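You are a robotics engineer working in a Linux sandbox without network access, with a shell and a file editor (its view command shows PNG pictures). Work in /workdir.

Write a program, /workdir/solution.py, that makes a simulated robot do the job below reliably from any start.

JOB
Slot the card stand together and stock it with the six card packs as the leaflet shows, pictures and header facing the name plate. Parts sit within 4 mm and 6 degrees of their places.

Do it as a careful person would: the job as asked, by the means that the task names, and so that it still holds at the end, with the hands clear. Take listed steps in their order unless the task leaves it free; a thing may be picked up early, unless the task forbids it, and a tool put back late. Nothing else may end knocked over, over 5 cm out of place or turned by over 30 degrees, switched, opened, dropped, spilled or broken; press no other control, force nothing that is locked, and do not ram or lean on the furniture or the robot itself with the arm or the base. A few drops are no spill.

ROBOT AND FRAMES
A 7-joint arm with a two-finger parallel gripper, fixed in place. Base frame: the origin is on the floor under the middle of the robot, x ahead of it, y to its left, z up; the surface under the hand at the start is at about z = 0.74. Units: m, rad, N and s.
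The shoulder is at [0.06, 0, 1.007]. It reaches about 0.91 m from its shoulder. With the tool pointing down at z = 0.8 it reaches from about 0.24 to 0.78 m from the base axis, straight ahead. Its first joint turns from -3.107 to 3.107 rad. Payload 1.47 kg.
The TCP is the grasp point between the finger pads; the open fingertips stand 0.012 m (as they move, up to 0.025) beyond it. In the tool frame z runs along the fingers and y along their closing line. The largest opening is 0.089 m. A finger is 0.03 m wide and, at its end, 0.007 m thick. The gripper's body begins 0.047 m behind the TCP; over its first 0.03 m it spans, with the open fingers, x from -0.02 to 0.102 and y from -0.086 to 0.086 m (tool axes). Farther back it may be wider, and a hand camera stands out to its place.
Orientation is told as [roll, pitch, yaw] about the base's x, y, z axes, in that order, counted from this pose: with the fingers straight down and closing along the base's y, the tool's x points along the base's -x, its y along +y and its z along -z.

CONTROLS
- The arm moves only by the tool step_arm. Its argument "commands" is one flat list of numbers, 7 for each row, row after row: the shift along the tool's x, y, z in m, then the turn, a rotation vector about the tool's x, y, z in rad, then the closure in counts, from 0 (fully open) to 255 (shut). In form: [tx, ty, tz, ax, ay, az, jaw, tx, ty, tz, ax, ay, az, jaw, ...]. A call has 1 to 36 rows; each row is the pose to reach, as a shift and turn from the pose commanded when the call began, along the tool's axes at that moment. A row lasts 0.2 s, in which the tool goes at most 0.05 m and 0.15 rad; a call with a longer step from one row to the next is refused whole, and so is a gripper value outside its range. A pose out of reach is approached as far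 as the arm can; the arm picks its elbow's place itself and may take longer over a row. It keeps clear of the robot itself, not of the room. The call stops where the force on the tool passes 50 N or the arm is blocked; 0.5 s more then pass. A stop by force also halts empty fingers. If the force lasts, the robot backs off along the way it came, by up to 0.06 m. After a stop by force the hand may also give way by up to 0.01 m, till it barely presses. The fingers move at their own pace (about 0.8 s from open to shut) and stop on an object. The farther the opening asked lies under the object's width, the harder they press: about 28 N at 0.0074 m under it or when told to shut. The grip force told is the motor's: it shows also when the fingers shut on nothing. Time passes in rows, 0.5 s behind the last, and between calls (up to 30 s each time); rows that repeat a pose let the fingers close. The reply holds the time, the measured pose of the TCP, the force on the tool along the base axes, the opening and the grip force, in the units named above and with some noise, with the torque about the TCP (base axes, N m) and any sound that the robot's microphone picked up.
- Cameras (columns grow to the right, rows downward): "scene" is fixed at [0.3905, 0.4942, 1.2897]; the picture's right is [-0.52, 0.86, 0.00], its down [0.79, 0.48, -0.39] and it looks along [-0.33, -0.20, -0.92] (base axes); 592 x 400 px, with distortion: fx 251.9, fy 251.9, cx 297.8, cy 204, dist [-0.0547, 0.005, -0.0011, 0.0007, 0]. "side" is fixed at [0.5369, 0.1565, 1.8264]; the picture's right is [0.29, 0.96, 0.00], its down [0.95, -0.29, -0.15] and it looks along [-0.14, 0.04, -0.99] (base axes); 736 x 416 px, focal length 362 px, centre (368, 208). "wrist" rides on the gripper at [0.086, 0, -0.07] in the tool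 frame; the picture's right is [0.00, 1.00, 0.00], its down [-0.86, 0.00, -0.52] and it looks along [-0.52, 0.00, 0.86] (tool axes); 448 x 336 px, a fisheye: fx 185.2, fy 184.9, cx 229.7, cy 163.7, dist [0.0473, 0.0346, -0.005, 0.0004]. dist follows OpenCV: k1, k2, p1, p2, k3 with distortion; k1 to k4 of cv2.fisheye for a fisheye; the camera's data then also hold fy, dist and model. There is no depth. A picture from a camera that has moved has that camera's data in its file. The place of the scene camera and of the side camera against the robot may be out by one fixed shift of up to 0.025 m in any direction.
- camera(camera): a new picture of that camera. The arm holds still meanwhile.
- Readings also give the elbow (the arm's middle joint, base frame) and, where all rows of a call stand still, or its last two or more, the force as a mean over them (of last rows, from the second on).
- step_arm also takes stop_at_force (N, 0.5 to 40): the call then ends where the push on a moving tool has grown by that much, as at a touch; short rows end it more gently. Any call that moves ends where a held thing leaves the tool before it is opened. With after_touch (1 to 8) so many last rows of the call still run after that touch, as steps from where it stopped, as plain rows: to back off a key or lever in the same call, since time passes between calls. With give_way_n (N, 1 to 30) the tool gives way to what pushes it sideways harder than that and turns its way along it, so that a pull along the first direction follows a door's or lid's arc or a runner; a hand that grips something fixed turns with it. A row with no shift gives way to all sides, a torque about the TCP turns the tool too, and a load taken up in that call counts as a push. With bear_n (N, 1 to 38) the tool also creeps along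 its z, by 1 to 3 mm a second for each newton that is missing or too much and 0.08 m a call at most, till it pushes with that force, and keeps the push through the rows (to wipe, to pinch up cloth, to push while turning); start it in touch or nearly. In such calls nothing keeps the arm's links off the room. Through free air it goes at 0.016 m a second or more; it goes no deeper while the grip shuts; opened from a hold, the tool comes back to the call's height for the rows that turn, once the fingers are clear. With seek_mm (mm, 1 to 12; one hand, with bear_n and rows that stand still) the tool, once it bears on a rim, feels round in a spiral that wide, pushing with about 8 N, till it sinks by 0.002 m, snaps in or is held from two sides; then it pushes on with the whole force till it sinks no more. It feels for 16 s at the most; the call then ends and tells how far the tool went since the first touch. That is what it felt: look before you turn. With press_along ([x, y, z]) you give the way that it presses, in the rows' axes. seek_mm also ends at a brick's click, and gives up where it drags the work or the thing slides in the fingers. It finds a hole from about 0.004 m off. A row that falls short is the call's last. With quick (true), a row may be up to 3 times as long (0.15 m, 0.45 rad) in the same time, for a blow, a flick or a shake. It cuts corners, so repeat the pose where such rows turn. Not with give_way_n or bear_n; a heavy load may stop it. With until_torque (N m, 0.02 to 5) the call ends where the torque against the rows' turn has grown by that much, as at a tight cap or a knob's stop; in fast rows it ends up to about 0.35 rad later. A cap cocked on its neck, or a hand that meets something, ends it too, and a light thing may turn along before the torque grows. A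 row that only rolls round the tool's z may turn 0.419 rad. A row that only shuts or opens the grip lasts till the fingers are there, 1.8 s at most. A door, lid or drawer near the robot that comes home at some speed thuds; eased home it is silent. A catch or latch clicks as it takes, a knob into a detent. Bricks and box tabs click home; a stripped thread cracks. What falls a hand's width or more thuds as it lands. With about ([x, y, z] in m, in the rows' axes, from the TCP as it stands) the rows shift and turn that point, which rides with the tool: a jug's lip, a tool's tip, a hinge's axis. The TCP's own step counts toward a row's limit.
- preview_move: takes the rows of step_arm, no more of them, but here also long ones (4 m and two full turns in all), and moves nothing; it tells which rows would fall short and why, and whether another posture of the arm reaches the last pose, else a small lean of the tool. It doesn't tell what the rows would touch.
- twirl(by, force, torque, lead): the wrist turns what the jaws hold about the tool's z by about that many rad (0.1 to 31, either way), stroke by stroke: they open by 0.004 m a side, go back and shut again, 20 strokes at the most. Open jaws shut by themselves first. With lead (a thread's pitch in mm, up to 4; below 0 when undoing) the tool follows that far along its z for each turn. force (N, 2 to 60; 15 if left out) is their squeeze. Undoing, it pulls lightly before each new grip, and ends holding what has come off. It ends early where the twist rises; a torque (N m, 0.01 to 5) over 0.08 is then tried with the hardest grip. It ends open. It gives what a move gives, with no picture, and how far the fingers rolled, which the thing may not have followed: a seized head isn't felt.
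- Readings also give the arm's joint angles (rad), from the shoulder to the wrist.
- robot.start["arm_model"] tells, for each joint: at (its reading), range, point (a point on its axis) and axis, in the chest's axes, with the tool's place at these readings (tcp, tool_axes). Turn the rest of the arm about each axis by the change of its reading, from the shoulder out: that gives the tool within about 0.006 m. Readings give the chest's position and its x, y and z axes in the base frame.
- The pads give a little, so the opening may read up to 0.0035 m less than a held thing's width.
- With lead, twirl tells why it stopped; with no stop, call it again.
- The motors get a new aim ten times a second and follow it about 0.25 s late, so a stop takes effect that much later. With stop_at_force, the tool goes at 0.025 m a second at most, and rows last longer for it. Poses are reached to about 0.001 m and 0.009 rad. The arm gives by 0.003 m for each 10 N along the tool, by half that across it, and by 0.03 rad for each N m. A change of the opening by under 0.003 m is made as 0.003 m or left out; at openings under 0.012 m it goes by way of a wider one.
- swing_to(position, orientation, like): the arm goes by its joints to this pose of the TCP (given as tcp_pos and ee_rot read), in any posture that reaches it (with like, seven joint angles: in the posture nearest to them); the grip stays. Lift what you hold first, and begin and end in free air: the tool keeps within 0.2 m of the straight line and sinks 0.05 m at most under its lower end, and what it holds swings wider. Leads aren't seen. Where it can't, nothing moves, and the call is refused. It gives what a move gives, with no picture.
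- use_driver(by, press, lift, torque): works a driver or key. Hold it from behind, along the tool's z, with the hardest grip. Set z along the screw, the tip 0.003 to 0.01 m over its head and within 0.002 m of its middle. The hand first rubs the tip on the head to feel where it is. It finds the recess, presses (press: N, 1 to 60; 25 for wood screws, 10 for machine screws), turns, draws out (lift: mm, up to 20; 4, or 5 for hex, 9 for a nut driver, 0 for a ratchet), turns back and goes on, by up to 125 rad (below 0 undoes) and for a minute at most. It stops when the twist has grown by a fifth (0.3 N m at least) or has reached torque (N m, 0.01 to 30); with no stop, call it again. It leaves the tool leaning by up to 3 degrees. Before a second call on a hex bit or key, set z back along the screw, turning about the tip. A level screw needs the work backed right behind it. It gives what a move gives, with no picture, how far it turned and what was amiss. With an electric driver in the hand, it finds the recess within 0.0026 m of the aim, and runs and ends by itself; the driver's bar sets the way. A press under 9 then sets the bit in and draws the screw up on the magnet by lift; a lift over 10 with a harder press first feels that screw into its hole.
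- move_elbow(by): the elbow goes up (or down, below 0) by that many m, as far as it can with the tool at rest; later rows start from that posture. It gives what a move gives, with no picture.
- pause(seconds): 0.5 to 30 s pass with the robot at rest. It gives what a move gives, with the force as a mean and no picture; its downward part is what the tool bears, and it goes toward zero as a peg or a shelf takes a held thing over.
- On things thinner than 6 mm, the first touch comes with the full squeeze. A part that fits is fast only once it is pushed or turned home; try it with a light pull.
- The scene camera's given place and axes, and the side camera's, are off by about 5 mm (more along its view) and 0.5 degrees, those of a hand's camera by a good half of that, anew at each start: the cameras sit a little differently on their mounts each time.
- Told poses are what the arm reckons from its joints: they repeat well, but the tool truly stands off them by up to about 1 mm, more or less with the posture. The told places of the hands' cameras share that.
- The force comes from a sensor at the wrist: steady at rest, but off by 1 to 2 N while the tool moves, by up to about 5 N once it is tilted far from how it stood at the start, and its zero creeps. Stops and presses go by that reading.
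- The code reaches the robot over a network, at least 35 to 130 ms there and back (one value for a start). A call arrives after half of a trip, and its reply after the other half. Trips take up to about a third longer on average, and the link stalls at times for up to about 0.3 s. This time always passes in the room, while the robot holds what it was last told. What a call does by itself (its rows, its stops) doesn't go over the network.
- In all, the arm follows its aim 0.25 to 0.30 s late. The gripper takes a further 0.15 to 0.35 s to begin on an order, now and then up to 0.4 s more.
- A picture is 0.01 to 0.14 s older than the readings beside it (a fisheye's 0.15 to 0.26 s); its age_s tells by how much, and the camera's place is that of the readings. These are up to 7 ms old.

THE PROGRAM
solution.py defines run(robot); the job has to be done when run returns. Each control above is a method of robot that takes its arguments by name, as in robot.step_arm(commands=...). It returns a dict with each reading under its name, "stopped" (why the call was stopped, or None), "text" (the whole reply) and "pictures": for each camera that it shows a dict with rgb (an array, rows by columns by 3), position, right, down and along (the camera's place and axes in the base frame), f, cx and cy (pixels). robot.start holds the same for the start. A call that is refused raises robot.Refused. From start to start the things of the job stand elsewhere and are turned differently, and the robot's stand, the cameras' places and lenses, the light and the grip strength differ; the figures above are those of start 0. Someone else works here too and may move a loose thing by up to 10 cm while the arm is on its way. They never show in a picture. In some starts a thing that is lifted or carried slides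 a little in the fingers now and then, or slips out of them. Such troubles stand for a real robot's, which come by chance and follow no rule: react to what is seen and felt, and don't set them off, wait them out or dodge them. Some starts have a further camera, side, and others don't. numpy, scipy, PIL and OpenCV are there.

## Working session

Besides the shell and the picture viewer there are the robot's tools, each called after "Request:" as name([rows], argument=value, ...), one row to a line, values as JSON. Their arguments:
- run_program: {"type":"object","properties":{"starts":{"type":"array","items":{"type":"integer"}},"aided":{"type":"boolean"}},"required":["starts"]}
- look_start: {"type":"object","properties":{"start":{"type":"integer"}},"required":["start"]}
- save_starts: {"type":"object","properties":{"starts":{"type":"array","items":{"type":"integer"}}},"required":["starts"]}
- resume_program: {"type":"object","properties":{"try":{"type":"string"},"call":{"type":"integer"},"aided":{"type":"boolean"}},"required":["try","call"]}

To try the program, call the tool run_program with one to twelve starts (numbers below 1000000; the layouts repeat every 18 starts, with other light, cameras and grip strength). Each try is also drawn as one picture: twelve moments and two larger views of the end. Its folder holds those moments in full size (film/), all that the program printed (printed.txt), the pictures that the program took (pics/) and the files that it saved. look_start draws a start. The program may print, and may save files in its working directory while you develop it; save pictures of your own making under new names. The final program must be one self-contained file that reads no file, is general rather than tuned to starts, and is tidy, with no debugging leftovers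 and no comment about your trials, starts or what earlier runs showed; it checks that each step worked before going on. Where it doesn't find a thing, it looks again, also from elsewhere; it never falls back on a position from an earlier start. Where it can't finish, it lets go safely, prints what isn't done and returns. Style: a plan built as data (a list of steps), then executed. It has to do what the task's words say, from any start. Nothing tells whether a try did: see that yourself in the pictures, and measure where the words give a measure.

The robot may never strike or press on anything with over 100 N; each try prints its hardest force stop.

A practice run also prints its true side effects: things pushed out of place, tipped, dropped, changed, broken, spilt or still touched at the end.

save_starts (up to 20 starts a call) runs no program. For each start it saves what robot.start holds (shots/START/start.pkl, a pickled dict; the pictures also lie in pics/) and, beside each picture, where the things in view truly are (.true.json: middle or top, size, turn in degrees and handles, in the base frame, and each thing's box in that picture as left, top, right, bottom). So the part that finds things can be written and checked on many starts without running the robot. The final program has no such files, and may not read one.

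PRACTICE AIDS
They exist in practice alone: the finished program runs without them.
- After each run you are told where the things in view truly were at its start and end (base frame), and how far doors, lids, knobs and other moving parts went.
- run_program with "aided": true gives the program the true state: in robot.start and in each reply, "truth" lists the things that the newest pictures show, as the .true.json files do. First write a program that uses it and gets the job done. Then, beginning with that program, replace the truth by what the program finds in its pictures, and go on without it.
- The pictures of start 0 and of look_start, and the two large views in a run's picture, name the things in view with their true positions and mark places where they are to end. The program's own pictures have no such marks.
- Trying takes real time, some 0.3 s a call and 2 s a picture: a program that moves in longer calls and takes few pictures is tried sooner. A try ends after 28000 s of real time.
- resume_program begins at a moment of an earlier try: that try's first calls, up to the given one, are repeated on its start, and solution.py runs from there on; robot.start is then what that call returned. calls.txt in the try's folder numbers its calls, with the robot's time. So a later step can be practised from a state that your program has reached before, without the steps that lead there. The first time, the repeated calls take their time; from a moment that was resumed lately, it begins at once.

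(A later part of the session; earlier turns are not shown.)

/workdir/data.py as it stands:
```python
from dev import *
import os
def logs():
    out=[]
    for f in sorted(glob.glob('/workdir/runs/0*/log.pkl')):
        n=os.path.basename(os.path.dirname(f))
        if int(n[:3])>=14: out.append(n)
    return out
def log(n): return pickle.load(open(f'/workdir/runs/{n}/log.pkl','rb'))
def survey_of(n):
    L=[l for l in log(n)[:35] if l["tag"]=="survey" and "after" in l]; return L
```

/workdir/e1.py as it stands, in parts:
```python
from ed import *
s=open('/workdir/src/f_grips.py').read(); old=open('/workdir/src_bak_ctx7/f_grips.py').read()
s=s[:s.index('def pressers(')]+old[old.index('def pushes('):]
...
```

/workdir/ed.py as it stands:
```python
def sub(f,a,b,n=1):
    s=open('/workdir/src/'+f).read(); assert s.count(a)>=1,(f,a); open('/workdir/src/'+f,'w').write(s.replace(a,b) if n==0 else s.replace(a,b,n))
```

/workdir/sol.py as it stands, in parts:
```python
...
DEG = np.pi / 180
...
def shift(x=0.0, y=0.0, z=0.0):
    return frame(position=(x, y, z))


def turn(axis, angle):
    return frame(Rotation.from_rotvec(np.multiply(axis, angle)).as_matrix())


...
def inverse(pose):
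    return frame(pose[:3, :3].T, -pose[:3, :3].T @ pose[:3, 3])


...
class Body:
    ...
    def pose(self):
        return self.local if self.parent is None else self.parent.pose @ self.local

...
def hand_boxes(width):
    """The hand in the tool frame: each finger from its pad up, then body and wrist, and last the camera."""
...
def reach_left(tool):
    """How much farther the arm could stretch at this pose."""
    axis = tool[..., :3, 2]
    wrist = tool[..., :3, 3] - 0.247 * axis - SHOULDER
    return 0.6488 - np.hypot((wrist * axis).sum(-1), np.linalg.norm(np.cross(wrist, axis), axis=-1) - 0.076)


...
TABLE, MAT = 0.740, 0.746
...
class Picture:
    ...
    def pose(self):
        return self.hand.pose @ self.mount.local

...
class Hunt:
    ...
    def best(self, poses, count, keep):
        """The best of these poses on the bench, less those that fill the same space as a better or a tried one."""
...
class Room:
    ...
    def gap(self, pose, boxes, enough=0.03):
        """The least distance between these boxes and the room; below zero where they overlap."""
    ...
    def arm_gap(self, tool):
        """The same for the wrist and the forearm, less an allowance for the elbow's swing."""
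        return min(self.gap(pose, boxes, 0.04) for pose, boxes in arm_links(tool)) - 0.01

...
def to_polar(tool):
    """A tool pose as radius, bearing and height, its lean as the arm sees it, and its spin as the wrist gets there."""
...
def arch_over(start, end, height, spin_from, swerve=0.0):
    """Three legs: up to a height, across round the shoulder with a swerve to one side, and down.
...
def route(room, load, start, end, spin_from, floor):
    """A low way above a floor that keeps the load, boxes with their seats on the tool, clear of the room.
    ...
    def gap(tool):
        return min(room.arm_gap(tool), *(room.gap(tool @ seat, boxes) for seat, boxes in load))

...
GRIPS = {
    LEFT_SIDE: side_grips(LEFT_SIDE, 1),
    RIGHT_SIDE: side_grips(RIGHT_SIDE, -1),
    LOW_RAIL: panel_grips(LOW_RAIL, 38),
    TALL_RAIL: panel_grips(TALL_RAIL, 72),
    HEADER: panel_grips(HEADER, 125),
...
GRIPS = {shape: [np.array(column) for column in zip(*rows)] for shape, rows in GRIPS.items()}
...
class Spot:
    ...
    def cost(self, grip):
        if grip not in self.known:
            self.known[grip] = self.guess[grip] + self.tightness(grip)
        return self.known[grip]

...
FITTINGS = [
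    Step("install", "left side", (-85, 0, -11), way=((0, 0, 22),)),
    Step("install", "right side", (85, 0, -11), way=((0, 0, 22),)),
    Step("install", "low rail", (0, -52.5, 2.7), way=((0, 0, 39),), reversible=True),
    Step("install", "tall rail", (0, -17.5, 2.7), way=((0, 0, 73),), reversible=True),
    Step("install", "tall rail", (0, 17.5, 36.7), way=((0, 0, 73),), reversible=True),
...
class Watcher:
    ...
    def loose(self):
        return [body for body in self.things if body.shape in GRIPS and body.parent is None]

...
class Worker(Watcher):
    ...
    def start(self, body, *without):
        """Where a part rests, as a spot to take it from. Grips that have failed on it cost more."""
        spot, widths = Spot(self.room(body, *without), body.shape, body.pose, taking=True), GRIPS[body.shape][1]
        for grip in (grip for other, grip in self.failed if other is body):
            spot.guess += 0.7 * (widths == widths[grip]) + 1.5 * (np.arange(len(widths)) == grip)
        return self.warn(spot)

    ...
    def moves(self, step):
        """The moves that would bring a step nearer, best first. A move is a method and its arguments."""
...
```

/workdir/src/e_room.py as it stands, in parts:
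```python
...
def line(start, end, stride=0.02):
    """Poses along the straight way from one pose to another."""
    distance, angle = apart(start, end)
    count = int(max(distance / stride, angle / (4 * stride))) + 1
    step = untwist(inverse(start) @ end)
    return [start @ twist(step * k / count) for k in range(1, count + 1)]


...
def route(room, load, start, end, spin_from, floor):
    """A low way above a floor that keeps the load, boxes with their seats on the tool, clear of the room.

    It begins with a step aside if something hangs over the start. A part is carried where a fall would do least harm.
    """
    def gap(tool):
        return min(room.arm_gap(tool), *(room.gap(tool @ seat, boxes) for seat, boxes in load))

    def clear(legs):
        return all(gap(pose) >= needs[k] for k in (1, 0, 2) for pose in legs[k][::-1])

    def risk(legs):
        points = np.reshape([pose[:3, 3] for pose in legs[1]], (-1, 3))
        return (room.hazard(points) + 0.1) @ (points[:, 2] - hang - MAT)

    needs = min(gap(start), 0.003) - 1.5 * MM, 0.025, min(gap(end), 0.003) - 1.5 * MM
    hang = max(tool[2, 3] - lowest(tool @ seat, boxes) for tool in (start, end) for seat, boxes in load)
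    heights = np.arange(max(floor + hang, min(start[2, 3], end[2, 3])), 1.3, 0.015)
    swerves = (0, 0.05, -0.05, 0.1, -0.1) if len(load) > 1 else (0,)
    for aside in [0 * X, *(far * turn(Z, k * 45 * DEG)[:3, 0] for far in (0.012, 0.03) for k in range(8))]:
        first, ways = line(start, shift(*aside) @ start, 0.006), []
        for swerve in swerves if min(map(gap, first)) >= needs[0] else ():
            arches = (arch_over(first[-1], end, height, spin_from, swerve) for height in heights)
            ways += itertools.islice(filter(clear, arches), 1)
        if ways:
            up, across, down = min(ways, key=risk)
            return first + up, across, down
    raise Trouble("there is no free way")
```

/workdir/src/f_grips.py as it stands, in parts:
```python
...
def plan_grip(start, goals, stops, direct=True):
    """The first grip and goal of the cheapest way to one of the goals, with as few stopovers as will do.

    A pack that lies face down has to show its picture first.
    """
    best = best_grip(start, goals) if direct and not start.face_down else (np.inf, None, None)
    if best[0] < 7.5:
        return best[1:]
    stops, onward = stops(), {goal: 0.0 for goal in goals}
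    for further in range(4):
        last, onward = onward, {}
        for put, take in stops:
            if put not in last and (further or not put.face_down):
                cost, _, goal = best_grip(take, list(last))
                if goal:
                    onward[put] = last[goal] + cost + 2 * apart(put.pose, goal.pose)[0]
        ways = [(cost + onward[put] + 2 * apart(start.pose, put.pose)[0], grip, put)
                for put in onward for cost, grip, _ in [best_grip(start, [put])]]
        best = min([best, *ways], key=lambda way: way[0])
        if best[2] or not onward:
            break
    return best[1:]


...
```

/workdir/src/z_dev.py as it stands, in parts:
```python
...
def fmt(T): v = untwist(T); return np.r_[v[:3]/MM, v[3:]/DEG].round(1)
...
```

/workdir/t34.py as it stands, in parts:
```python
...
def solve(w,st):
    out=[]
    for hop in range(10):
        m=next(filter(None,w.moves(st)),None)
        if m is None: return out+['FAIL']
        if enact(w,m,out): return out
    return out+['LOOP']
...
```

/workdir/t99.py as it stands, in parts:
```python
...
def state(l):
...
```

```bash
cd /workdir && cat src/i_eyes.py; cat t34.py; grep -n "def reach_left" -A14 src/a_geometry.py src/b_parts.py; grep -n "def posture" -A45 src/a_geometry.py src/b_parts.py
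```

```text
# ---------------------------------------------------------------- keeping track of the bench

SWAY = give(1.2, 1.2, 0.8, 0.1, 0.1, 0.1)
MOUNTING = give(2, 2, 3, 0.3, 0.3, 0.3)
SEATED = give(0.7, 0.7, 0.4, 0.7, 0.7, 0.5)
STANDING = give(0.4, 0.4, 0, 0, 0, 0.2)
TOLERANCE = 3.2 * MM, 5 * DEG

# Where the camera goes to survey the bench, and what it looks at, in the bench's frame.
VIEWS = (((0.15, -0.22, 0.36), (0.17, -0.18, 0)), ((0.38, -0.25, 0.34), (0.33, -0.15, 0)),
         ((0.43, -0.02, 0.34), (0.33, -0.07, 0)), ((0.15, 0.04, 0.34), (0.22, -0.03, 0)),
         ((-0.12, 0.0, 0.36), (-0.12, -0.06, 0)), ((-0.31, -0.19, 0.36), (-0.24, -0.14, 0)))


def looseness(body):
    """How far a thing at rest may be from where it is thought to be."""
    return SEATED if body.parent else leeway(body, 1.5, 1.5 if settled(body) is None else 0.3)


class Watcher:
    """Moves the hand and its camera about, and keeps a picture of the bench in mind."""

    def __init__(self, robot):
        self.arm = Arm(robot)
        self.mount = Body("camera", None, CAMERA)
        self.things, self.missing, self.doubted, self.placed = [], [], [], {}
        self.bench = self.rack = self.plinth = self.white = self.held = None
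        self.rounds = itertools.cycle(((-100, 0, 100), (-70, 30, 130), (-130, -30, 70)))

    def room(self, *without):
        return Room([body for body in self.things if body not in without])

    def loose(self):
        return [body for body in self.things if body.shape in GRIPS and body.parent is None]

    def movable(self):
        """The things that may move by themselves: not the bench, nor the parts that later ones have built in."""
        built_in = [body for body in list(self.placed.values())[:-1] if body.shape is not PACK]
        return [body for body in self.things[2:] if body not in built_in]

    def go(self, pose, speed=0.14, floor=MAT + 0.085):
        """Takes the hand, with what it holds, over everything to a pose."""
        arm = self.arm
        load = [(np.eye(4), hand_boxes(round(arm.width, 3)))]
        arm.correct(arm.told)
        if self.held:
            load.append((self.held.local, self.held.shape.boxes))
        else:
            arm.unwind()
        up, across, down = route(self.room(self.held), load, arm.aim, pose, arm.spin, floor)
        if lean_of(pose) > 30 * DEG and down:
            arm.follow([arm.aim, *up, *across], speed)
            arm.raise_elbow()
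            up = across = []
        arm.follow([*up, *across, *down, pose], speed)
        arm.raise_elbow()
        if lean_of(pose) > 45 * DEG and arm.winding > WOUND_UP and not self.held:
            raise Trouble("the forearm hangs too low")

    def spread(self, width):
        """Sets the opening, after lifting the hand as far as that needs."""
        room, arm = self.room(), self.arm
        lifts = [shift(z=height) @ arm.aim for height in np.arange(0, 0.1, 0.01)]
        clear = next((pose for pose in lifts if room.gap(pose, hand_boxes(width)) > 0.003), lifts[0])
        if clear is not lifts[0]:
            arm.move(clear)
        arm.open_to(width)
        if arm.reading["grip_force"] > 8:
            raise Trouble("something is caught between the fingers")

    def look(self):
        picture = self.arm.look(self.mount)
        if self.held:
            self.held.parent = picture.hand
        return picture

    def measure(self, free):
        """Takes a picture, places the hand by all that it shows, and fits what is free."""
        picture = self.look()
        found = fit([picture], self.things[2:], self.things, {picture.hand: SWAY, **free})
        self.arm.correct(picture.hand.pose)
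        return picture, found

    def refit(self, picture, body, found, start, slack):
        """Fits a body anew from a start and with another give. Keeps that only if it suits the picture far better."""
        first, body.local = body.local, start
        second = fit([picture], [body], self.things, {body: slack})[body]
        if share(second) >= max(share(found) + 0.15, 0.7):
            return second
        body.local = first
        return found

    def views(self, sights):
        """Pictures from these places, or from as little higher as leaves the hand room."""
        pictures, room = [], self.room()
        for eye, target, spins in sights:
            for pose in (vantage(eye + lift * Z, target, spins) for lift in np.arange(0, 0.16, 0.02)):
                if min(room.gap(pose, hand_boxes(0.004)), room.arm_gap(pose)) > 0.027:
                    self.go(pose, floor=MAT + 0.17)
                    pictures.append(self.look())
                    break
        return pictures

    def circle(self, target, spins=(-100, 0, 100)):
        """Pictures of a place from several sides."""
        bearing = np.arctan2(target[1], target[0] - SHOULDER[0])
        return self.views((target + 0.27 * Z + 0.11 * turn(Z, bearing + spin * DEG)[:3, 0], target, (spin,))
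                          for spin in sorted(spins, reverse=bool(self.arm.spin > 0)))

    def tour(self, spins=range(-150, 151, 30)):
        """Pictures of the whole bench."""
        return self.views((*apply(self.bench.pose, view), spins) for view in VIEWS)

    def find_bench(self):
        """Looks down from high up till it has seen the whole mat. Gives the last picture."""
        blue, bearing = blue_ground(self.look()), to_polar(self.arm.aim)[1]
        for swing in (0, 0, 25, -25, 60, -60, 100, -100):
            if blue.sum() > 300:
                bearing = np.arctan2(*(GROUND[blue].mean(0) - SHOULDER)[1::-1])
            eye = apply(flat(SHOULDER[0], 0, 1.2, np.clip(bearing + swing * DEG, -2.6, 2.6)), 0.44 * X)
            pose = vantage(eye, eye - Z, (0,), 0)
            self.arm.follow(sum(arch_over(self.arm.aim, pose, 1.09, self.arm.spin), []), 0.16)
            picture = self.look()
            blue |= blue_ground(picture)
            pose = mat_frame(GROUND[blue]) if blue.sum() > 2000 else None
            if pose is not None:
                self.bench = Body("bench", BENCH, pose)
                self.things = [self.bench, Body("leaflet", LEAFLET, pose @ LEAFLET_PLACE)]
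                return picture
        raise Trouble("the mat is nowhere to be seen")

    def calibrate(self, pictures):
        """Fits mat, leaflet and the camera's mount together, from several guesses of how deep the camera sits."""
        bench, leaflet = self.things
        guess, fits = bench.pose, []
        for depth in (-11, -6, -1, 4, 9):
            bench.local, leaflet.local, self.mount.local = guess, guess @ LEAFLET_PLACE, CAMERA @ shift(z=depth * MM)
            for size in (6, 3):
                free = {bench: give(size, size, yaw=size / 6), leaflet: give(size, size, size / 3, 1, 0, size / 6),
                        self.mount: MOUNTING}
                found = fit(pictures, self.things, self.things, free)
            fits.append((sum(found.values())[0].sum(), depth, bench.local, leaflet.local, self.mount.local))
        bench.local, leaflet.local, self.mount.local = max(fits)[2:]

    def adjust(self, pictures, mount=False):
        """Fits all things, and the hand in each picture, to these pictures."""
        free = {self.mount: MOUNTING} if mount else {}
        free.update({picture.hand: 0.6 * SWAY for picture in pictures})
        free.update({body: looseness(body) for body in self.movable()})
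        return fit(pictures, self.things[2:], self.things, free)

    def lose(self, body):
        """Notes that a thing, with what rides on it, is not where it was."""
        self.missing.append([body] + [other for other in self.things if body in other.chain()[1:]])
        self.things = [other for other in self.things if other not in self.missing[-1]]

    def hints(self, body):
        """Where a lost thing is likely to be: where it was, and the slots and places that take it."""
        poses = [body.pose] if body.pose[2, 3] else []
        if poses and body.shape in GRIPS:
            poses += [self.rack.pose @ slot for name, slot in RACK_SLOTS if name == body.name]
            poses += [self.place(step) for step in FITTINGS if step.part == body.name]
        return poses

    def place(self, step):
        return self.plinth.pose @ shift(*np.multiply(step.place, MM))

    def in_place(self, step, body, distance, angle):
        middle = shift(*body.shape.boxes[:, 0].mean(0))
        errors = [apart(self.place(step) @ flip @ middle, body.pose @ middle) for flip in FLIPS[:1 + step.reversible]]
        return np.less(errors, (distance, angle)).all(1).any()

    def read(self, pictures, body):
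        """Sets a pack's pose right by its print. Tells whether it had been wrong."""
        change = true_turn(pictures, body, self.things) if body.shape is PACK else None
        if change is not None:
            body.local = body.local @ change
        return change is not None

    def locate(self, pictures, least):
        """Searches these pictures for what is missing, for as long as that finds more that fits well enough."""
        found = []
        while self.missing:
            sights, count = [Sight(picture, self.white, self.things) for picture in pictures], len(found)
            for family in list(self.missing):
                body, before = family[0], family[0].pose
                enough = 1 if body in self.doubted else GOOD_FIT
                if find(sights, family, self.things, self.hints(body), enough) >= least:
                    self.missing.remove(family)
                    self.things += family
                    found.append((body, before))
                    for sight, member in itertools.product(sights, family):
                        sight.cover(member.name, member.pose, member.shape.boxes)
                else:
                    body.put(before)
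            if len(found) == count:
                break
        for body, before in found:
            pose = settled(body)
            body.put(body.pose if pose is None else pose)
            if body.shape is PACK:
                body.put(max(body.pose @ QUARTERS, key=lambda pose: pose[:3, 2] @ before[:3, 2]))
                self.read(pictures, body)

    def search(self, pictures, *targets):
        """Locates what is missing. While something is not found, looks round the targets, then over the whole bench.

        A fair fit will do only after the last look.
        """
        self.locate(pictures, GOOD_FIT)
        looks = [functools.partial(self.circle, target, (-150, -50, 50, 150)) for target in targets]
        looks += [functools.partial(self.tour, spins) for spins in ((-30, 0, 30), (-120, 120))]
        for look in looks:
            if self.missing:
                pictures = pictures + look()
                self.locate(pictures, FAIR_FIT if look is looks[-1] else GOOD_FIT)
        return pictures

    def survey(self):
        """Finds the bench, then the rack with its panels and the plinth, then the shelves and the packs."""
        self.arm.open_to(0.004)
        pictures = [self.find_bench(), *self.tour()]
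        self.white = white_of(pictures)
        self.calibrate(pictures)
        self.rack, self.plinth = Body("rack", RACK, np.eye(4)), Body("plinth", PLINTH, np.eye(4))
        panels = [Body(name, SHAPES[name], slot, self.rack) for name, slot in RACK_SLOTS]
        self.missing = [[self.rack, *panels], [self.plinth]]
        pictures = self.search(pictures)
        if self.missing:
            raise Trouble(f"the {self.missing[0][0].name} is nowhere to be seen")
        pictures += self.circle(self.plinth.pose[:3, 3])
        self.adjust(pictures, mount=True)
        self.missing = [[Body(step.part, SHAPES[step.part], np.eye(4))]
                        for step in FITTINGS[::-1] if SHAPES[step.part] in (SHELF, PACK)]
        self.adjust(self.search(pictures), mount=True)

    def take_stock(self, target):
        """Looks round a place, finds again what has moved, and notes which parts are still in the stand.

        The boards in the stand lie in shade: one counts as gone only if it is looked at, and then found elsewhere.
        """
        self.spread(0.004)
        pictures = self.circle(target, next(self.rounds))
        shaded = [body for body in self.placed.values() if body.shape is not PACK]
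        for body, found in self.adjust(pictures).items():
            judged = body not in shaded or np.linalg.norm(body.pose[:3, 3] - target) < 0.02
            plain = body in self.loose() or body in shaded and body.shape is not SHELF
            if judged and body in self.movable() and amiss(found, 0.6 if plain else 0.45):
                self.lose(body)
        pictures = self.search(pictures, target)
        for family in [family for family in self.missing if family[0] in shaded]:
            self.missing.remove(family)
            self.things += family
        self.adjust(pictures)
        for step, body in list(self.placed.items()):
            if body not in self.things or not self.in_place(step, body, 0.008, 10 * DEG):
                body.put(self.placed.pop(step).pose)
        for step, body in itertools.product(FITTINGS, self.loose()):
            if body.name == step.part and step not in self.placed and self.in_place(step, body, *TOLERANCE):
                self.placed[step] = body
        for body in self.placed.values():
            body.put(body.pose, self.plinth)
        return pictures
# planner dry run for dropped parts
from t3 import world
from dev import *
import time
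print({k:len(v[0]) for k,v in zip('l r low tall head shelf pack'.split(),GRIPS.values())})
def setup(i,upto):
    w=Worker.__new__(Worker); w.things,_=world(i); w.bench,_,w.rack=w.things[:3]; w.plinth=[b for b in w.things if b.name=='plinth'][0]; w.placed={}; w.failed=[]; w.unreached=[]; w.doubted=[]
    for st in FITTINGS[:upto]:
        b=[b for b in w.things if b.name==st.part and b not in w.placed.values()][0]; b.put(w.place(st),w.plinth); w.placed[st]=b
    return w
def enact(w,m,out):
    f,b,*a=m; L=lambda T:int(lean_of(T)/DEG+.5)
    if f.__name__=='push':
        first,last=a; d=(last-first)[:3,3]; pr=False; b.put(shift(*d-.008*unit(d)*(not pr))@b.pose); out.append(f'PUSH {pr} {d.round(2)} lean {L(first)} at {first[:3,3].round(3)}'); return
    g,goal,fin=a
    out.append(f"{b.name[:3]} w{GRIPS[b.shape][1][g]*1000:.0f} {L(b.pose@GRIPS[b.shape][0][g])}>{L(goal.tools[g])}"+('' if fin else f' to {fmt(inverse(w.bench.pose)@goal.pose)[:2].round()}'))
    b.put(goal.pose,w.plinth if fin else None)
    if fin: w.placed[fin]=b
    return fin
def solve(w,st):
    out=[]
    for hop in range(10):
        m=next(filter(None,w.moves(st)),None)
        if m is None: return out+['FAIL']
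        if enact(w,m,out): return out
    return out+['LOOP']
def gathered(w):
    out=[]
    def advance(*moves):
        for m in filter(None,itertools.chain(*moves)): enact(w,m,out); return True
    w.advance=advance; w.gather(); return out
if __name__=='__main__':
  rng=np.random.default_rng(int(sys.argv[1]))
  for j,k in enumerate(eval(sys.argv[2])):
    i=rng.integers(18); w=setup(i,k); st=FITTINGS[k]; b=[b for b in w.things if b.name==st.part and b not in w.placed.values()][0]
    room=w.room(b)
    for _ in range(1000):
        t=rng.random(); c=t*w.plinth.pose[:3,3]+(1-t)*b.pose[:3,3]+rng.normal(size=3)*.06
        lie=LIES[b.shape][rng.integers(1,3)]
        if b.shape is SHELF and rng.random()<.5: lie=turn(Y,147*DEG)
        T=flat(c[0],c[1],0,rng.random()*7)@lie@shift(*-b.shape.boxes[:,0].mean(0)); T=shift(z=MAT-lowest(T,b.shape.boxes))@T
        if room.gap(shift(z=.003)@T,b.shape.boxes)>.002 and np.abs((inverse(w.bench.pose)@T)[:2,3]/(.39,.28)).max()<.9: break
    if len(sys.argv)>3 and j not in eval(sys.argv[3]): continue
    b.put(T); t=time.time(); print(i,st.part,fmt(inverse(w.bench.pose)@T)[:3].round(),(lie[2,:3]).round(1),solve(w,st),f'{time.time()-t:.0f}s',flush=True)
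src/b_parts.py:30:def reach_left(tool):
src/b_parts.py-31-    """How much farther the arm could stretch at this pose."""
src/b_parts.py-32-    axis = tool[..., :3, 2]
src/b_parts.py-33-    wrist = tool[..., :3, 3] - 0.247 * axis - SHOULDER
src/b_parts.py-34-    return 0.6488 - np.hypot((wrist * axis).sum(-1), np.linalg.norm(np.cross(wrist, axis), axis=-1) - 0.076)
src/b_parts.py-35-
src/b_parts.py-36-
src/b_parts.py-37-WRIST_BOXES = np.array([box((-62, 125), (-70, 70), (-60, 55))])
src/b_parts.py-38-FOREARM_BOXES = np.array([box((-330, 0), (-65, 65), (-62, 62))])
src/b_parts.py-39-UPPER_ARM, FOREARM = 0.2977, 0.3512
src/b_parts.py-40-
src/b_parts.py-41-
src/b_parts.py-42-def posture(tools):
src/b_parts.py-43-    """With the elbow up: the wrist from the shoulder, the way from it across to the tool's axis, and the forearm."""
src/b_parts.py-44-    axis = tools[..., :3, 2]
src/b_parts.py:42:def posture(tools):
src/b_parts.py-43-    """With the elbow up: the wrist from the shoulder, the way from it across to the tool's axis, and the forearm."""
src/b_parts.py-44-    axis = tools[..., :3, 2]
src/b_parts.py-45-    top = tools[..., :3, 3] - 0.247 * axis - SHOULDER
src/b_parts.py-46-    outward = top
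src/b_parts.py-47-    for _ in range(3):
src/b_parts.py-48-        across = unit(outward - axis * dot(outward, axis)[..., None])
src/b_parts.py-49-        wrist = top - 0.076 * across
src/b_parts.py-50-        span, along = np.linalg.norm(wrist, axis=-1, keepdims=True), unit(wrist)
src/b_parts.py-51-        bend = np.arccos(np.minimum(1, (FOREARM ** 2 + span ** 2 - UPPER_ARM ** 2) / (2 * FOREARM * span)))
src/b_parts.py-52-        below = unit(along * along[..., 2:] - Z)
src/b_parts.py-53-        forearm, outward = (along * np.cos(a) + below * np.sin(a) for a in (bend, bend + 0.22))
src/b_parts.py-54-    return wrist, across, forearm
src/b_parts.py-55-
src/b_parts.py-56-
src/b_parts.py-57-def wrist_turn(tools):
src/b_parts.py-58-    """How far the last joint is from the middle of its range. In the arm's own plane the wrist only bends."""
src/b_parts.py-59-    wrist, across, _ = posture(tools)
src/b_parts.py-60-    axis, sideways = tools[..., :3, 2], unit(np.cross(Z, wrist))
src/b_parts.py-61-    across = np.where(np.abs(dot(axis, sideways))[..., None] < 0.07, np.cross(axis, sideways), across)
src/b_parts.py-62-    return np.arctan2(dot(across, tools[..., :3, 1]), dot(across, tools[..., :3, 0]))
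src/b_parts.py-63-
src/b_parts.py-64-
src/b_parts.py-65-def arm_links(tool):
src/b_parts.py-66-    """Pose and boxes of the wrist and of the forearm."""
src/b_parts.py-67-    wrist, across, forearm = posture(tool)
src/b_parts.py-68-    axis, sideways = tool[:3, 2], unit(np.cross(Z, wrist))
src/b_parts.py-69-    return [(frame(np.array([across, np.cross(axis, across), axis]).T, SHOULDER + wrist), WRIST_BOXES),
src/b_parts.py-70-            (frame(np.array([forearm, sideways, np.cross(forearm, sideways)]).T, SHOULDER + wrist), FOREARM_BOXES)]
src/b_parts.py-71-
src/b_parts.py-72-
src/b_parts.py-73-# ---------------------------------------------------------------- the kit (mm)
src/b_parts.py-74-
src/b_parts.py-75-TABLE, MAT = 0.740, 0.746
src/b_parts.py-76-PLY = (-2.5, 2.5)
src/b_parts.py-77-SLOT_ROWS = (-52.5, -17.5, 17.5, 52.5)
src/b_parts.py-78-STEP_TOPS = (42, 76, 110, 144)
src/b_parts.py-79-
src/b_parts.py-80-
src/b_parts.py-81-def notch(middle, mouth, floor):
src/b_parts.py-82-    """A slot with a chamfered mouth, as it is met going anticlockwise round a panel."""
src/b_parts.py-83-    way = np.sign(floor - mouth)
src/b_parts.py-84-    half = [(4.7, mouth), (3.2, mouth + 3 * way), (3.2, floor)]
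src/b_parts.py-85-    return [(middle - way * w, v) for w, v in half] + [(middle + way * w, v) for w, v in half[::-1]]
src/b_parts.py-86-
src/b_parts.py-87-
```

```bash
cd /workdir && cat > t120.py <<'E'
from t99 import *
L=log('070_start225')
w=state(L[99]); st=next(s for s in FITTINGS if s not in w.placed); print(st.part)
m=next(filter(None,w.moves(st))); f,b,g,goal,fin=m
print(b.name,fmt(b.pose),g,fmt(goal.pose),fin)
for o in w.loose(): print(o.name,fmt(o.pose))
print('plinth',fmt(w.plinth.pose))
tool=b.pose@GRIPS[b.shape][0][g]; start=shift(z=.018)@tool
load=[(np.eye(4),hand_boxes(.074)),(inverse(GRIPS[b.shape][0][g]),b.shape.boxes)]
room=w.room(b); end=shift(*goal.way[0])@goal.tools[g]
print('polar',to_polar(start),to_polar(end), reach_left(start), reach_left(end))
def gaps(t): return [round(x*1e3,1) for x in (room.arm_gap(t),*(room.gap(t@s,bx) for s,bx in load))]
print(gaps(start),gaps(end))
for h in (.88,.95,1.05):
    legs=arch_over(start,end,h,to_polar(start)[5])
    for leg in legs: print(h,[gaps(p) for p in leg][:14])
try: route(room,load,start,end,to_polar(start)[5],MAT+.085); print('ok')
except Trouble as e: print(e)
E
python3 t120.py
```

```text
{'l': 982, 'r': 982, 'low': 998, 'tall': 1046, 'head': 838, 'shelf': 1766, 'pack': 2704}
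[0.0719, 0.0719, 0.0719, 0.076, 0.0203, 0.0049, 0.0049, 0.0049, 0.0049]
rose pack
rose pack [ 671.65  143.27  755.94  -26.13  112.76 -112.9 ] 1934 [484.   450.1  756.   -74.08 -61.21  61.21] None
strawberry pack [676.7    0.92 783.85  -0.14  -0.12  19.58]
strawberry pack [593.43 110.25 783.88   0.17  -0.04 -37.91]
sunflower pack [555.44  47.65 784.01  -0.26  -0.06  61.62]
sunflower pack [725.13  79.05 784.12  -0.15  -0.32 -35.25]
rose pack [ 671.65  143.27  755.94  -26.13  112.76 -112.9 ]
plinth [484.75 257.97 764.    -0.     0.    53.28]
polar [ 0.623  0.267  0.787 -0.481 -0.091 -1.383] [0.631 0.784 0.799 0.404 0.275 2.168] 0.11215070371638325 0.017008873387868828
[30.0, np.float64(11.2), np.float64(5.1)] [30.0, np.float64(3.2), np.float64(21.8)]
0.88 [[30.0, np.float64(18.2), np.float64(5.0)], [30.0, np.float64(24.0), np.float64(4.9)], [30.0, np.float64(24.1), np.float64(4.8)], [30.0, np.float64(26.1), np.float64(4.8)], [30.0, 30.0, np.float64(8.5)], [30.0, 30.0, np.float64(21.7)], [30.0, 30.0, 30.0]]
0.88 [[30.0, 30.0, 30.0], [30.0, 30.0, 30.0], [30.0, 30.0, 30.0], [30.0, 30.0, 30.0], [30.0, 30.0, 30.0], [30.0, 30.0, 30.0], [30.0, 30.0, 30.0], [30.0, 30.0, 30.0], [30.0, 30.0, 30.0], [30.0, 30.0, 30.0], [30.0, 30.0, 30.0], [30.0, 30.0, 30.0], [30.0, 30.0, 30.0], [30.0, 30.0, 30.0]]
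0.88 [[30.0, np.float64(3.0), 30.0], [30.0, np.float64(3.1), 30.0], [30.0, np.float64(3.1), 30.0], [30.0, np.float64(3.1), 30.0], [30.0, np.float64(3.2), np.float64(25.5)], [30.0, np.float64(3.2), np.float64(21.8)]]
0.95 [[30.0, np.float64(19.1), np.float64(5.0)], [30.0, np.float64(24.0), np.float64(4.9)], [30.0, np.float64(24.1), np.float64(4.8)], [30.0, 30.0, np.float64(4.8)], [30.0, 30.0, np.float64(16.2)], [30.0, 30.0, 30.0], [30.0, 30.0, 30.0], [30.0, 30.0, 30.0], [30.0, 30.0, 30.0], [30.0, 30.0, 30.0], [30.0, 30.0, 30.0]]
0.95 [[30.0, 30.0, 30.0], [30.0, 30.0, 30.0], [30.0, 30.0, 30.0], [30.0, 30.0, 30.0], [30.0, 30.0, 30.0], [30.0, 30.0, 30.0], [30.0, 30.0, 30.0], [30.0, 30.0, 30.0], [30.0, 30.0, 30.0], [30.0, 30.0, 30.0], [30.0, 30.0, 30.0], [30.0, 30.0, 30.0], [30.0, 30.0, 30.0], [30.0, 30.0, 30.0]]
0.95 [[30.0, np.float64(13.3), np.float64(25.8)], [30.0, np.float64(11.3), np.float64(28.2)], [30.0, np.float64(3.0), 30.0], [30.0, np.float64(-0.7), 30.0], [30.0, np.float64(1.3), 30.0], [30.0, np.float64(1.3), 30.0], [30.0, np.float64(3.1), 30.0], [30.0, np.float64(3.1), 30.0], [30.0, np.float64(3.1), 30.0], [30.0, np.float64(3.2), np.float64(25.7)], [30.0, np.float64(3.2), np.float64(21.8)]]
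1.05 [[30.0, np.float64(19.0), np.float64(5.0)], [30.0, np.float64(24.0), np.float64(4.9)], [30.0, np.float64(24.1), np.float64(4.8)], [30.0, np.float64(29.5), np.float64(4.8)], [30.0, 30.0, np.float64(15.1)], [30.0, 30.0, np.float64(29.8)], [30.0, 30.0, 30.0], [30.0, 30.0, 30.0], [30.0, 30.0, 30.0], [30.0, 30.0, 30.0], [30.0, 30.0, 30.0], [30.0, 30.0, 30.0], [30.0, 30.0, 30.0], [30.0, 30.0, 30.0]]
1.05 [[30.0, 30.0, 30.0], [30.0, 30.0, 30.0], [30.0, 30.0, 30.0], [30.0, 30.0, 30.0], [30.0, 30.0, 30.0], [30.0, 30.0, 30.0], [30.0, 30.0, 30.0], [30.0, 30.0, 30.0], [30.0, 30.0, 30.0], [30.0, 30.0, 30.0], [30.0, 30.0, 30.0], [30.0, 30.0, 30.0], [30.0, 30.0, 30.0], [30.0, 30.0, 30.0]]
1.05 [[30.0, 30.0, 30.0], [30.0, 30.0, 30.0], [30.0, 30.0, 30.0], [30.0, 30.0, 30.0], [30.0, np.float64(25.1), np.float64(17.9)], [30.0, np.float64(17.9), np.float64(18.4)], [30.0, np.float64(14.2), np.float64(23.3)], [30.0, np.float64(13.3), np.float64(25.8)], [30.0, np.float64(9.5), np.float64(28.2)], [30.0, np.float64(-2.7), 30.0], [30.0, np.float64(-0.8), 30.0], [30.0, np.float64(1.3), 30.0], [30.0, np.float64(3.0), 30.0], [30.0, np.float64(3.1), 30.0]]
there is no free way
```

```bash
cd /workdir && cat > t121.py <<'E'
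from t99 import *
L=log('070_start225')
w=state(L[99]); st=next(s for s in FITTINGS if s not in w.placed); print(st.part)
for k in range(6):
    m=next(filter(None,w.moves(st))); f,b,g,goal,fin=m
    print(b.name,g,GRIPS[b.shape][1][g],fmt(goal.pose),fin, goal.cost(g))
    tool=b.pose@GRIPS[b.shape][0][g]; start=shift(z=.018)@tool
    load=[(np.eye(4),hand_boxes(.074)),(inverse(GRIPS[b.shape][0][g]),b.shape.boxes)]
    room=w.room(b); end=shift(*goal.way[0])@goal.tools[g]
    t=time.time()
    try: route(room,load,start,end,to_polar(start)[5],MAT+.085); print('ok',time.time()-t)
    except Trouble as e: print(e,time.time()-t)
    w.failed.append((b,g)); w.unreached.append(goal.tools[g])
E
python3 t121.py; grep -n "TROUBLE\|move rose" runs/070_start225/detail.txt
```

```text
Still running in the background as job /tmp/bash_jobs.1000/64bd0bea367d (pid 18892).
```

```bash
cat /tmp/bash_jobs.1000/64bd0bea367d/stdout; top -b -n1 | head -15
```

```text
top - 05:03:00 up 1 day, 5 min,  0 users,  load average: 1.00, 0.98, 1.00
Tasks: 82 total, 2 running, 80 sleep, 0 d-sleep, 0 stopped, 0 zombie
%Cpu(s): 48.8 us,  0.0 sy,  0.0 ni, 51.2 id,  0.0 wa,  0.0 hi,  0.0 si,  0.0 st 
MiB Mem :   3984.7 total,   3129.1 free,    847.2 used,    264.9 buff/cache     
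MiB Swap:      0.0 total,      0.0 free,      0.0 used.   3137.5 avail Mem 

  PID USER      PR  NI    VIRT    RES    SHR S  %CPU  %MEM     TIME+ COMMAND
18895 agent     20   0  904236 515276  44764 R  99.2  12.6   9:42.25 python3.13
    1 root      10 -10   67760  15648   9888 S   0.0   0.4   5:45.10 process_a+
    2 root      20   0       0      0      0 S   0.0   0.0   0:00.02 kthreadd
    3 root      20   0       0      0      0 S   0.0   0.0   0:00.00 pool_work+
    4 root       0 -20       0      0      0 I   0.0   0.0   0:00.00 kworker/R+
    5 root       0 -20       0      0      0 I   0.0   0.0   0:00.00 kworker/R+
    6 root       0 -20       0      0      0 I   0.0   0.0   0:00.00 kworker/R+
    7 root       0 -20       0      0      0 I   0.0   0.0   0:00.00 kworker/R+
```

```bash
cd /workdir && kill -- -$(cat /tmp/bash_jobs.1000/64bd0bea367d/pid); cat ed.py; python3 - <<'E'
from ed import sub
sub('e_room.py','''    It begins with a step aside if something hangs over the start. A part is carried where a fall would do least harm.
''','''    It steps aside where something hangs over the start or the end. A part is carried where a fall would do least harm.
''')
sub('e_room.py','''    for aside in [0 * X, *(far * turn(Z, k * 45 * DEG)[:3, 0] for far in (0.012, 0.03) for k in range(8))]:
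        first, ways = line(start, shift(*aside) @ start, 0.006), []
        for swerve in swerves if min(map(gap, first)) >= needs[0] else ():
            arches = (arch_over(first[-1], end, height, spin_from, swerve) for height in heights)
            ways += itertools.islice(filter(clear, arches), 1)
        if ways:
            up, across, down = min(ways, key=risk)
            return first + up, across, down
''','''    for sizes in ((), (0.012, 0.03)):
        first, last, ways = sidestep(start, needs[0], sizes), sidestep(end, needs[2], sizes), []
        for swerve in swerves:
            arches = (arch_over(first[-1], last[-1], height, spin_from, swerve) for height in heights)
            ways += itertools.islice(filter(clear, arches), 1)
        if ways:
            up, across, down = min(ways, key=risk)
            return first + up, across, down + last[-2::-1]
''')
sub('e_room.py','''    needs = min(gap(start), 0.003)''','''    def sidestep(pose, need, sizes):
        def headroom(step):
            rise = step + arch_over(step[-1], step[-1], 1.1, to_polar(pose)[5])[0]
            return max(round(tool[2, 3], 2) for tool in [pose, *itertools.takewhile(lambda at: gap(at) >= need, rise)])

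        asides = (size * turn(Z, k * 45 * DEG)[:3, 0] for size in sizes for k in range(8))
        steps = [[pose], *(line(pose, shift(*aside) @ pose, 0.006) for aside in asides)]
        return max(steps, key=headroom) if sizes else steps[0]

    needs = min(gap(start), 0.003)''')
E
awk 'length>120' src/[a-y]_*.py; timeout 500 python3 -u t121.py;  grep -n "TROUBLE\|move rose" runs/070_start225/detail.txt
```

```text
def sub(f,a,b,n=1):
    s=open('/workdir/src/'+f).read(); assert s.count(a)>=1,(f,a); open('/workdir/src/'+f,'w').write(s.replace(a,b) if n==0 else s.replace(a,b,n))
{'l': 982, 'r': 982, 'low': 998, 'tall': 1046, 'head': 838, 'shelf': 1766, 'pack': 2704}
[0.0719, 0.0719, 0.0719, 0.076, 0.0203, 0.0049, 0.0049, 0.0049, 0.0049]
rose pack
rose pack 1934 0.076 [484.   450.1  756.   -74.08 -61.21  61.21] None 4.4386025862427125
ok 16.1277277469635
rose pack 1934 0.076 [484.   450.1  756.   -74.08 -61.21  61.21] None 10.438602586242713
ok 15.993516206741333
rose pack 1934 0.076 [484.   450.1  756.   -74.08 -61.21  61.21] None 16.438602586242713
ok 15.826297044754028
rose pack 1934 0.076 [484.   450.1  756.   -74.08 -61.21  61.21] None 22.43860258624271
ok 16.190726041793823
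rose pack 1934 0.076 [484.   450.1  756.   -74.08 -61.21  61.21] None 28.43860258624271
ok 17.140970706939697
rose pack 1934 0.076 [484.   450.1  756.   -74.08 -61.21  61.21] None 34.43860258624271
ok 17.764972686767578
121:move rose pack final w76 lean 0>0
132:move rose pack final w76 lean 0>0
138:** t498 #69 TROUBLE the part slipped out of the fingers rose pack z1.083
147:** move rose pack aside w76 lean 28>28
152:** t552 #74 TROUBLE there is no free way rose pack z0.789
161:** move rose pack aside w76 lean 28>28
166:** t656 #81 TROUBLE there is no free way rose pack z0.789
175:** move rose pack aside w76 lean 28>28
180:** t762 #88 TROUBLE there is no free way rose pack z0.790
189:** move rose pack aside w76 lean 28>28
194:** t865 #95 TROUBLE there is no free way rose pack z0.789
203:** move rose pack aside w76 lean 28>28
208:** t965 #102 TROUBLE there is no free way rose pack z0.789
217:** move rose pack aside w76 lean 28>28
222:** t1066 #109 TROUBLE there is no free way rose pack z0.789
231:** move rose pack aside w76 lean 28>28
```

```bash
cd /workdir && python3 - <<'E'
from ed import sub
sub('f_grips.py','''        if best[2] or not onward:
''','''        if best[0] < 30 or not onward:
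''')
sub('f_grips.py','''    """The first grip and goal of the cheapest way to one of the goals, with as few stopovers as will do.
''','''    """The first grip and goal of the cheapest way to one of the goals, with as few stopovers as give a fair way.
''')
E
sed -i 's/^    m=next(filter(None,w.moves(st))); f,b,g,goal,fin=m/    t=time.time(); m=next(filter(None,w.moves(st))); f,b,g,goal,fin=m; print("plan",time.time()-t)/; s/range(6)/range(4)/' t121.py; cat >> t121.py <<'E'
print(solve(w,st))
E
timeout 550 python3 -u t121.py
```

```text
{'l': 982, 'r': 982, 'low': 998, 'tall': 1046, 'head': 838, 'shelf': 1766, 'pack': 2704}
[0.0719, 0.0719, 0.0719, 0.076, 0.0203, 0.0049, 0.0049, 0.0049, 0.0049]
rose pack
plan 25.70577049255371
rose pack 1934 0.076 [484.   450.1  756.   -74.08 -61.21  61.21] None 4.4386025862427125
ok 16.448991060256958
plan 24.75063419342041
rose pack 1934 0.076 [484.   450.1  756.   -74.08 -61.21  61.21] None 10.438602586242713
ok 15.95405650138855
plan 31.029649257659912
rose pack 1422 0.076 [665.48 293.05 756.   -89.71   8.54  -8.54] None 2.639927755756066
ok 0.23779869079589844
plan 32.27744793891907
rose pack 1310 0.076 [665.48 293.05 756.   -89.09 -15.01  15.01] None 2.93833957463524
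ok 0.29642701148986816
['ros w76 28>28 to [245. -15.]', 'ros w76 0>0 to [245. -15.]', 'ros w76 30>60 to [-127.  -15.]', 'ros w76 0>0']
```

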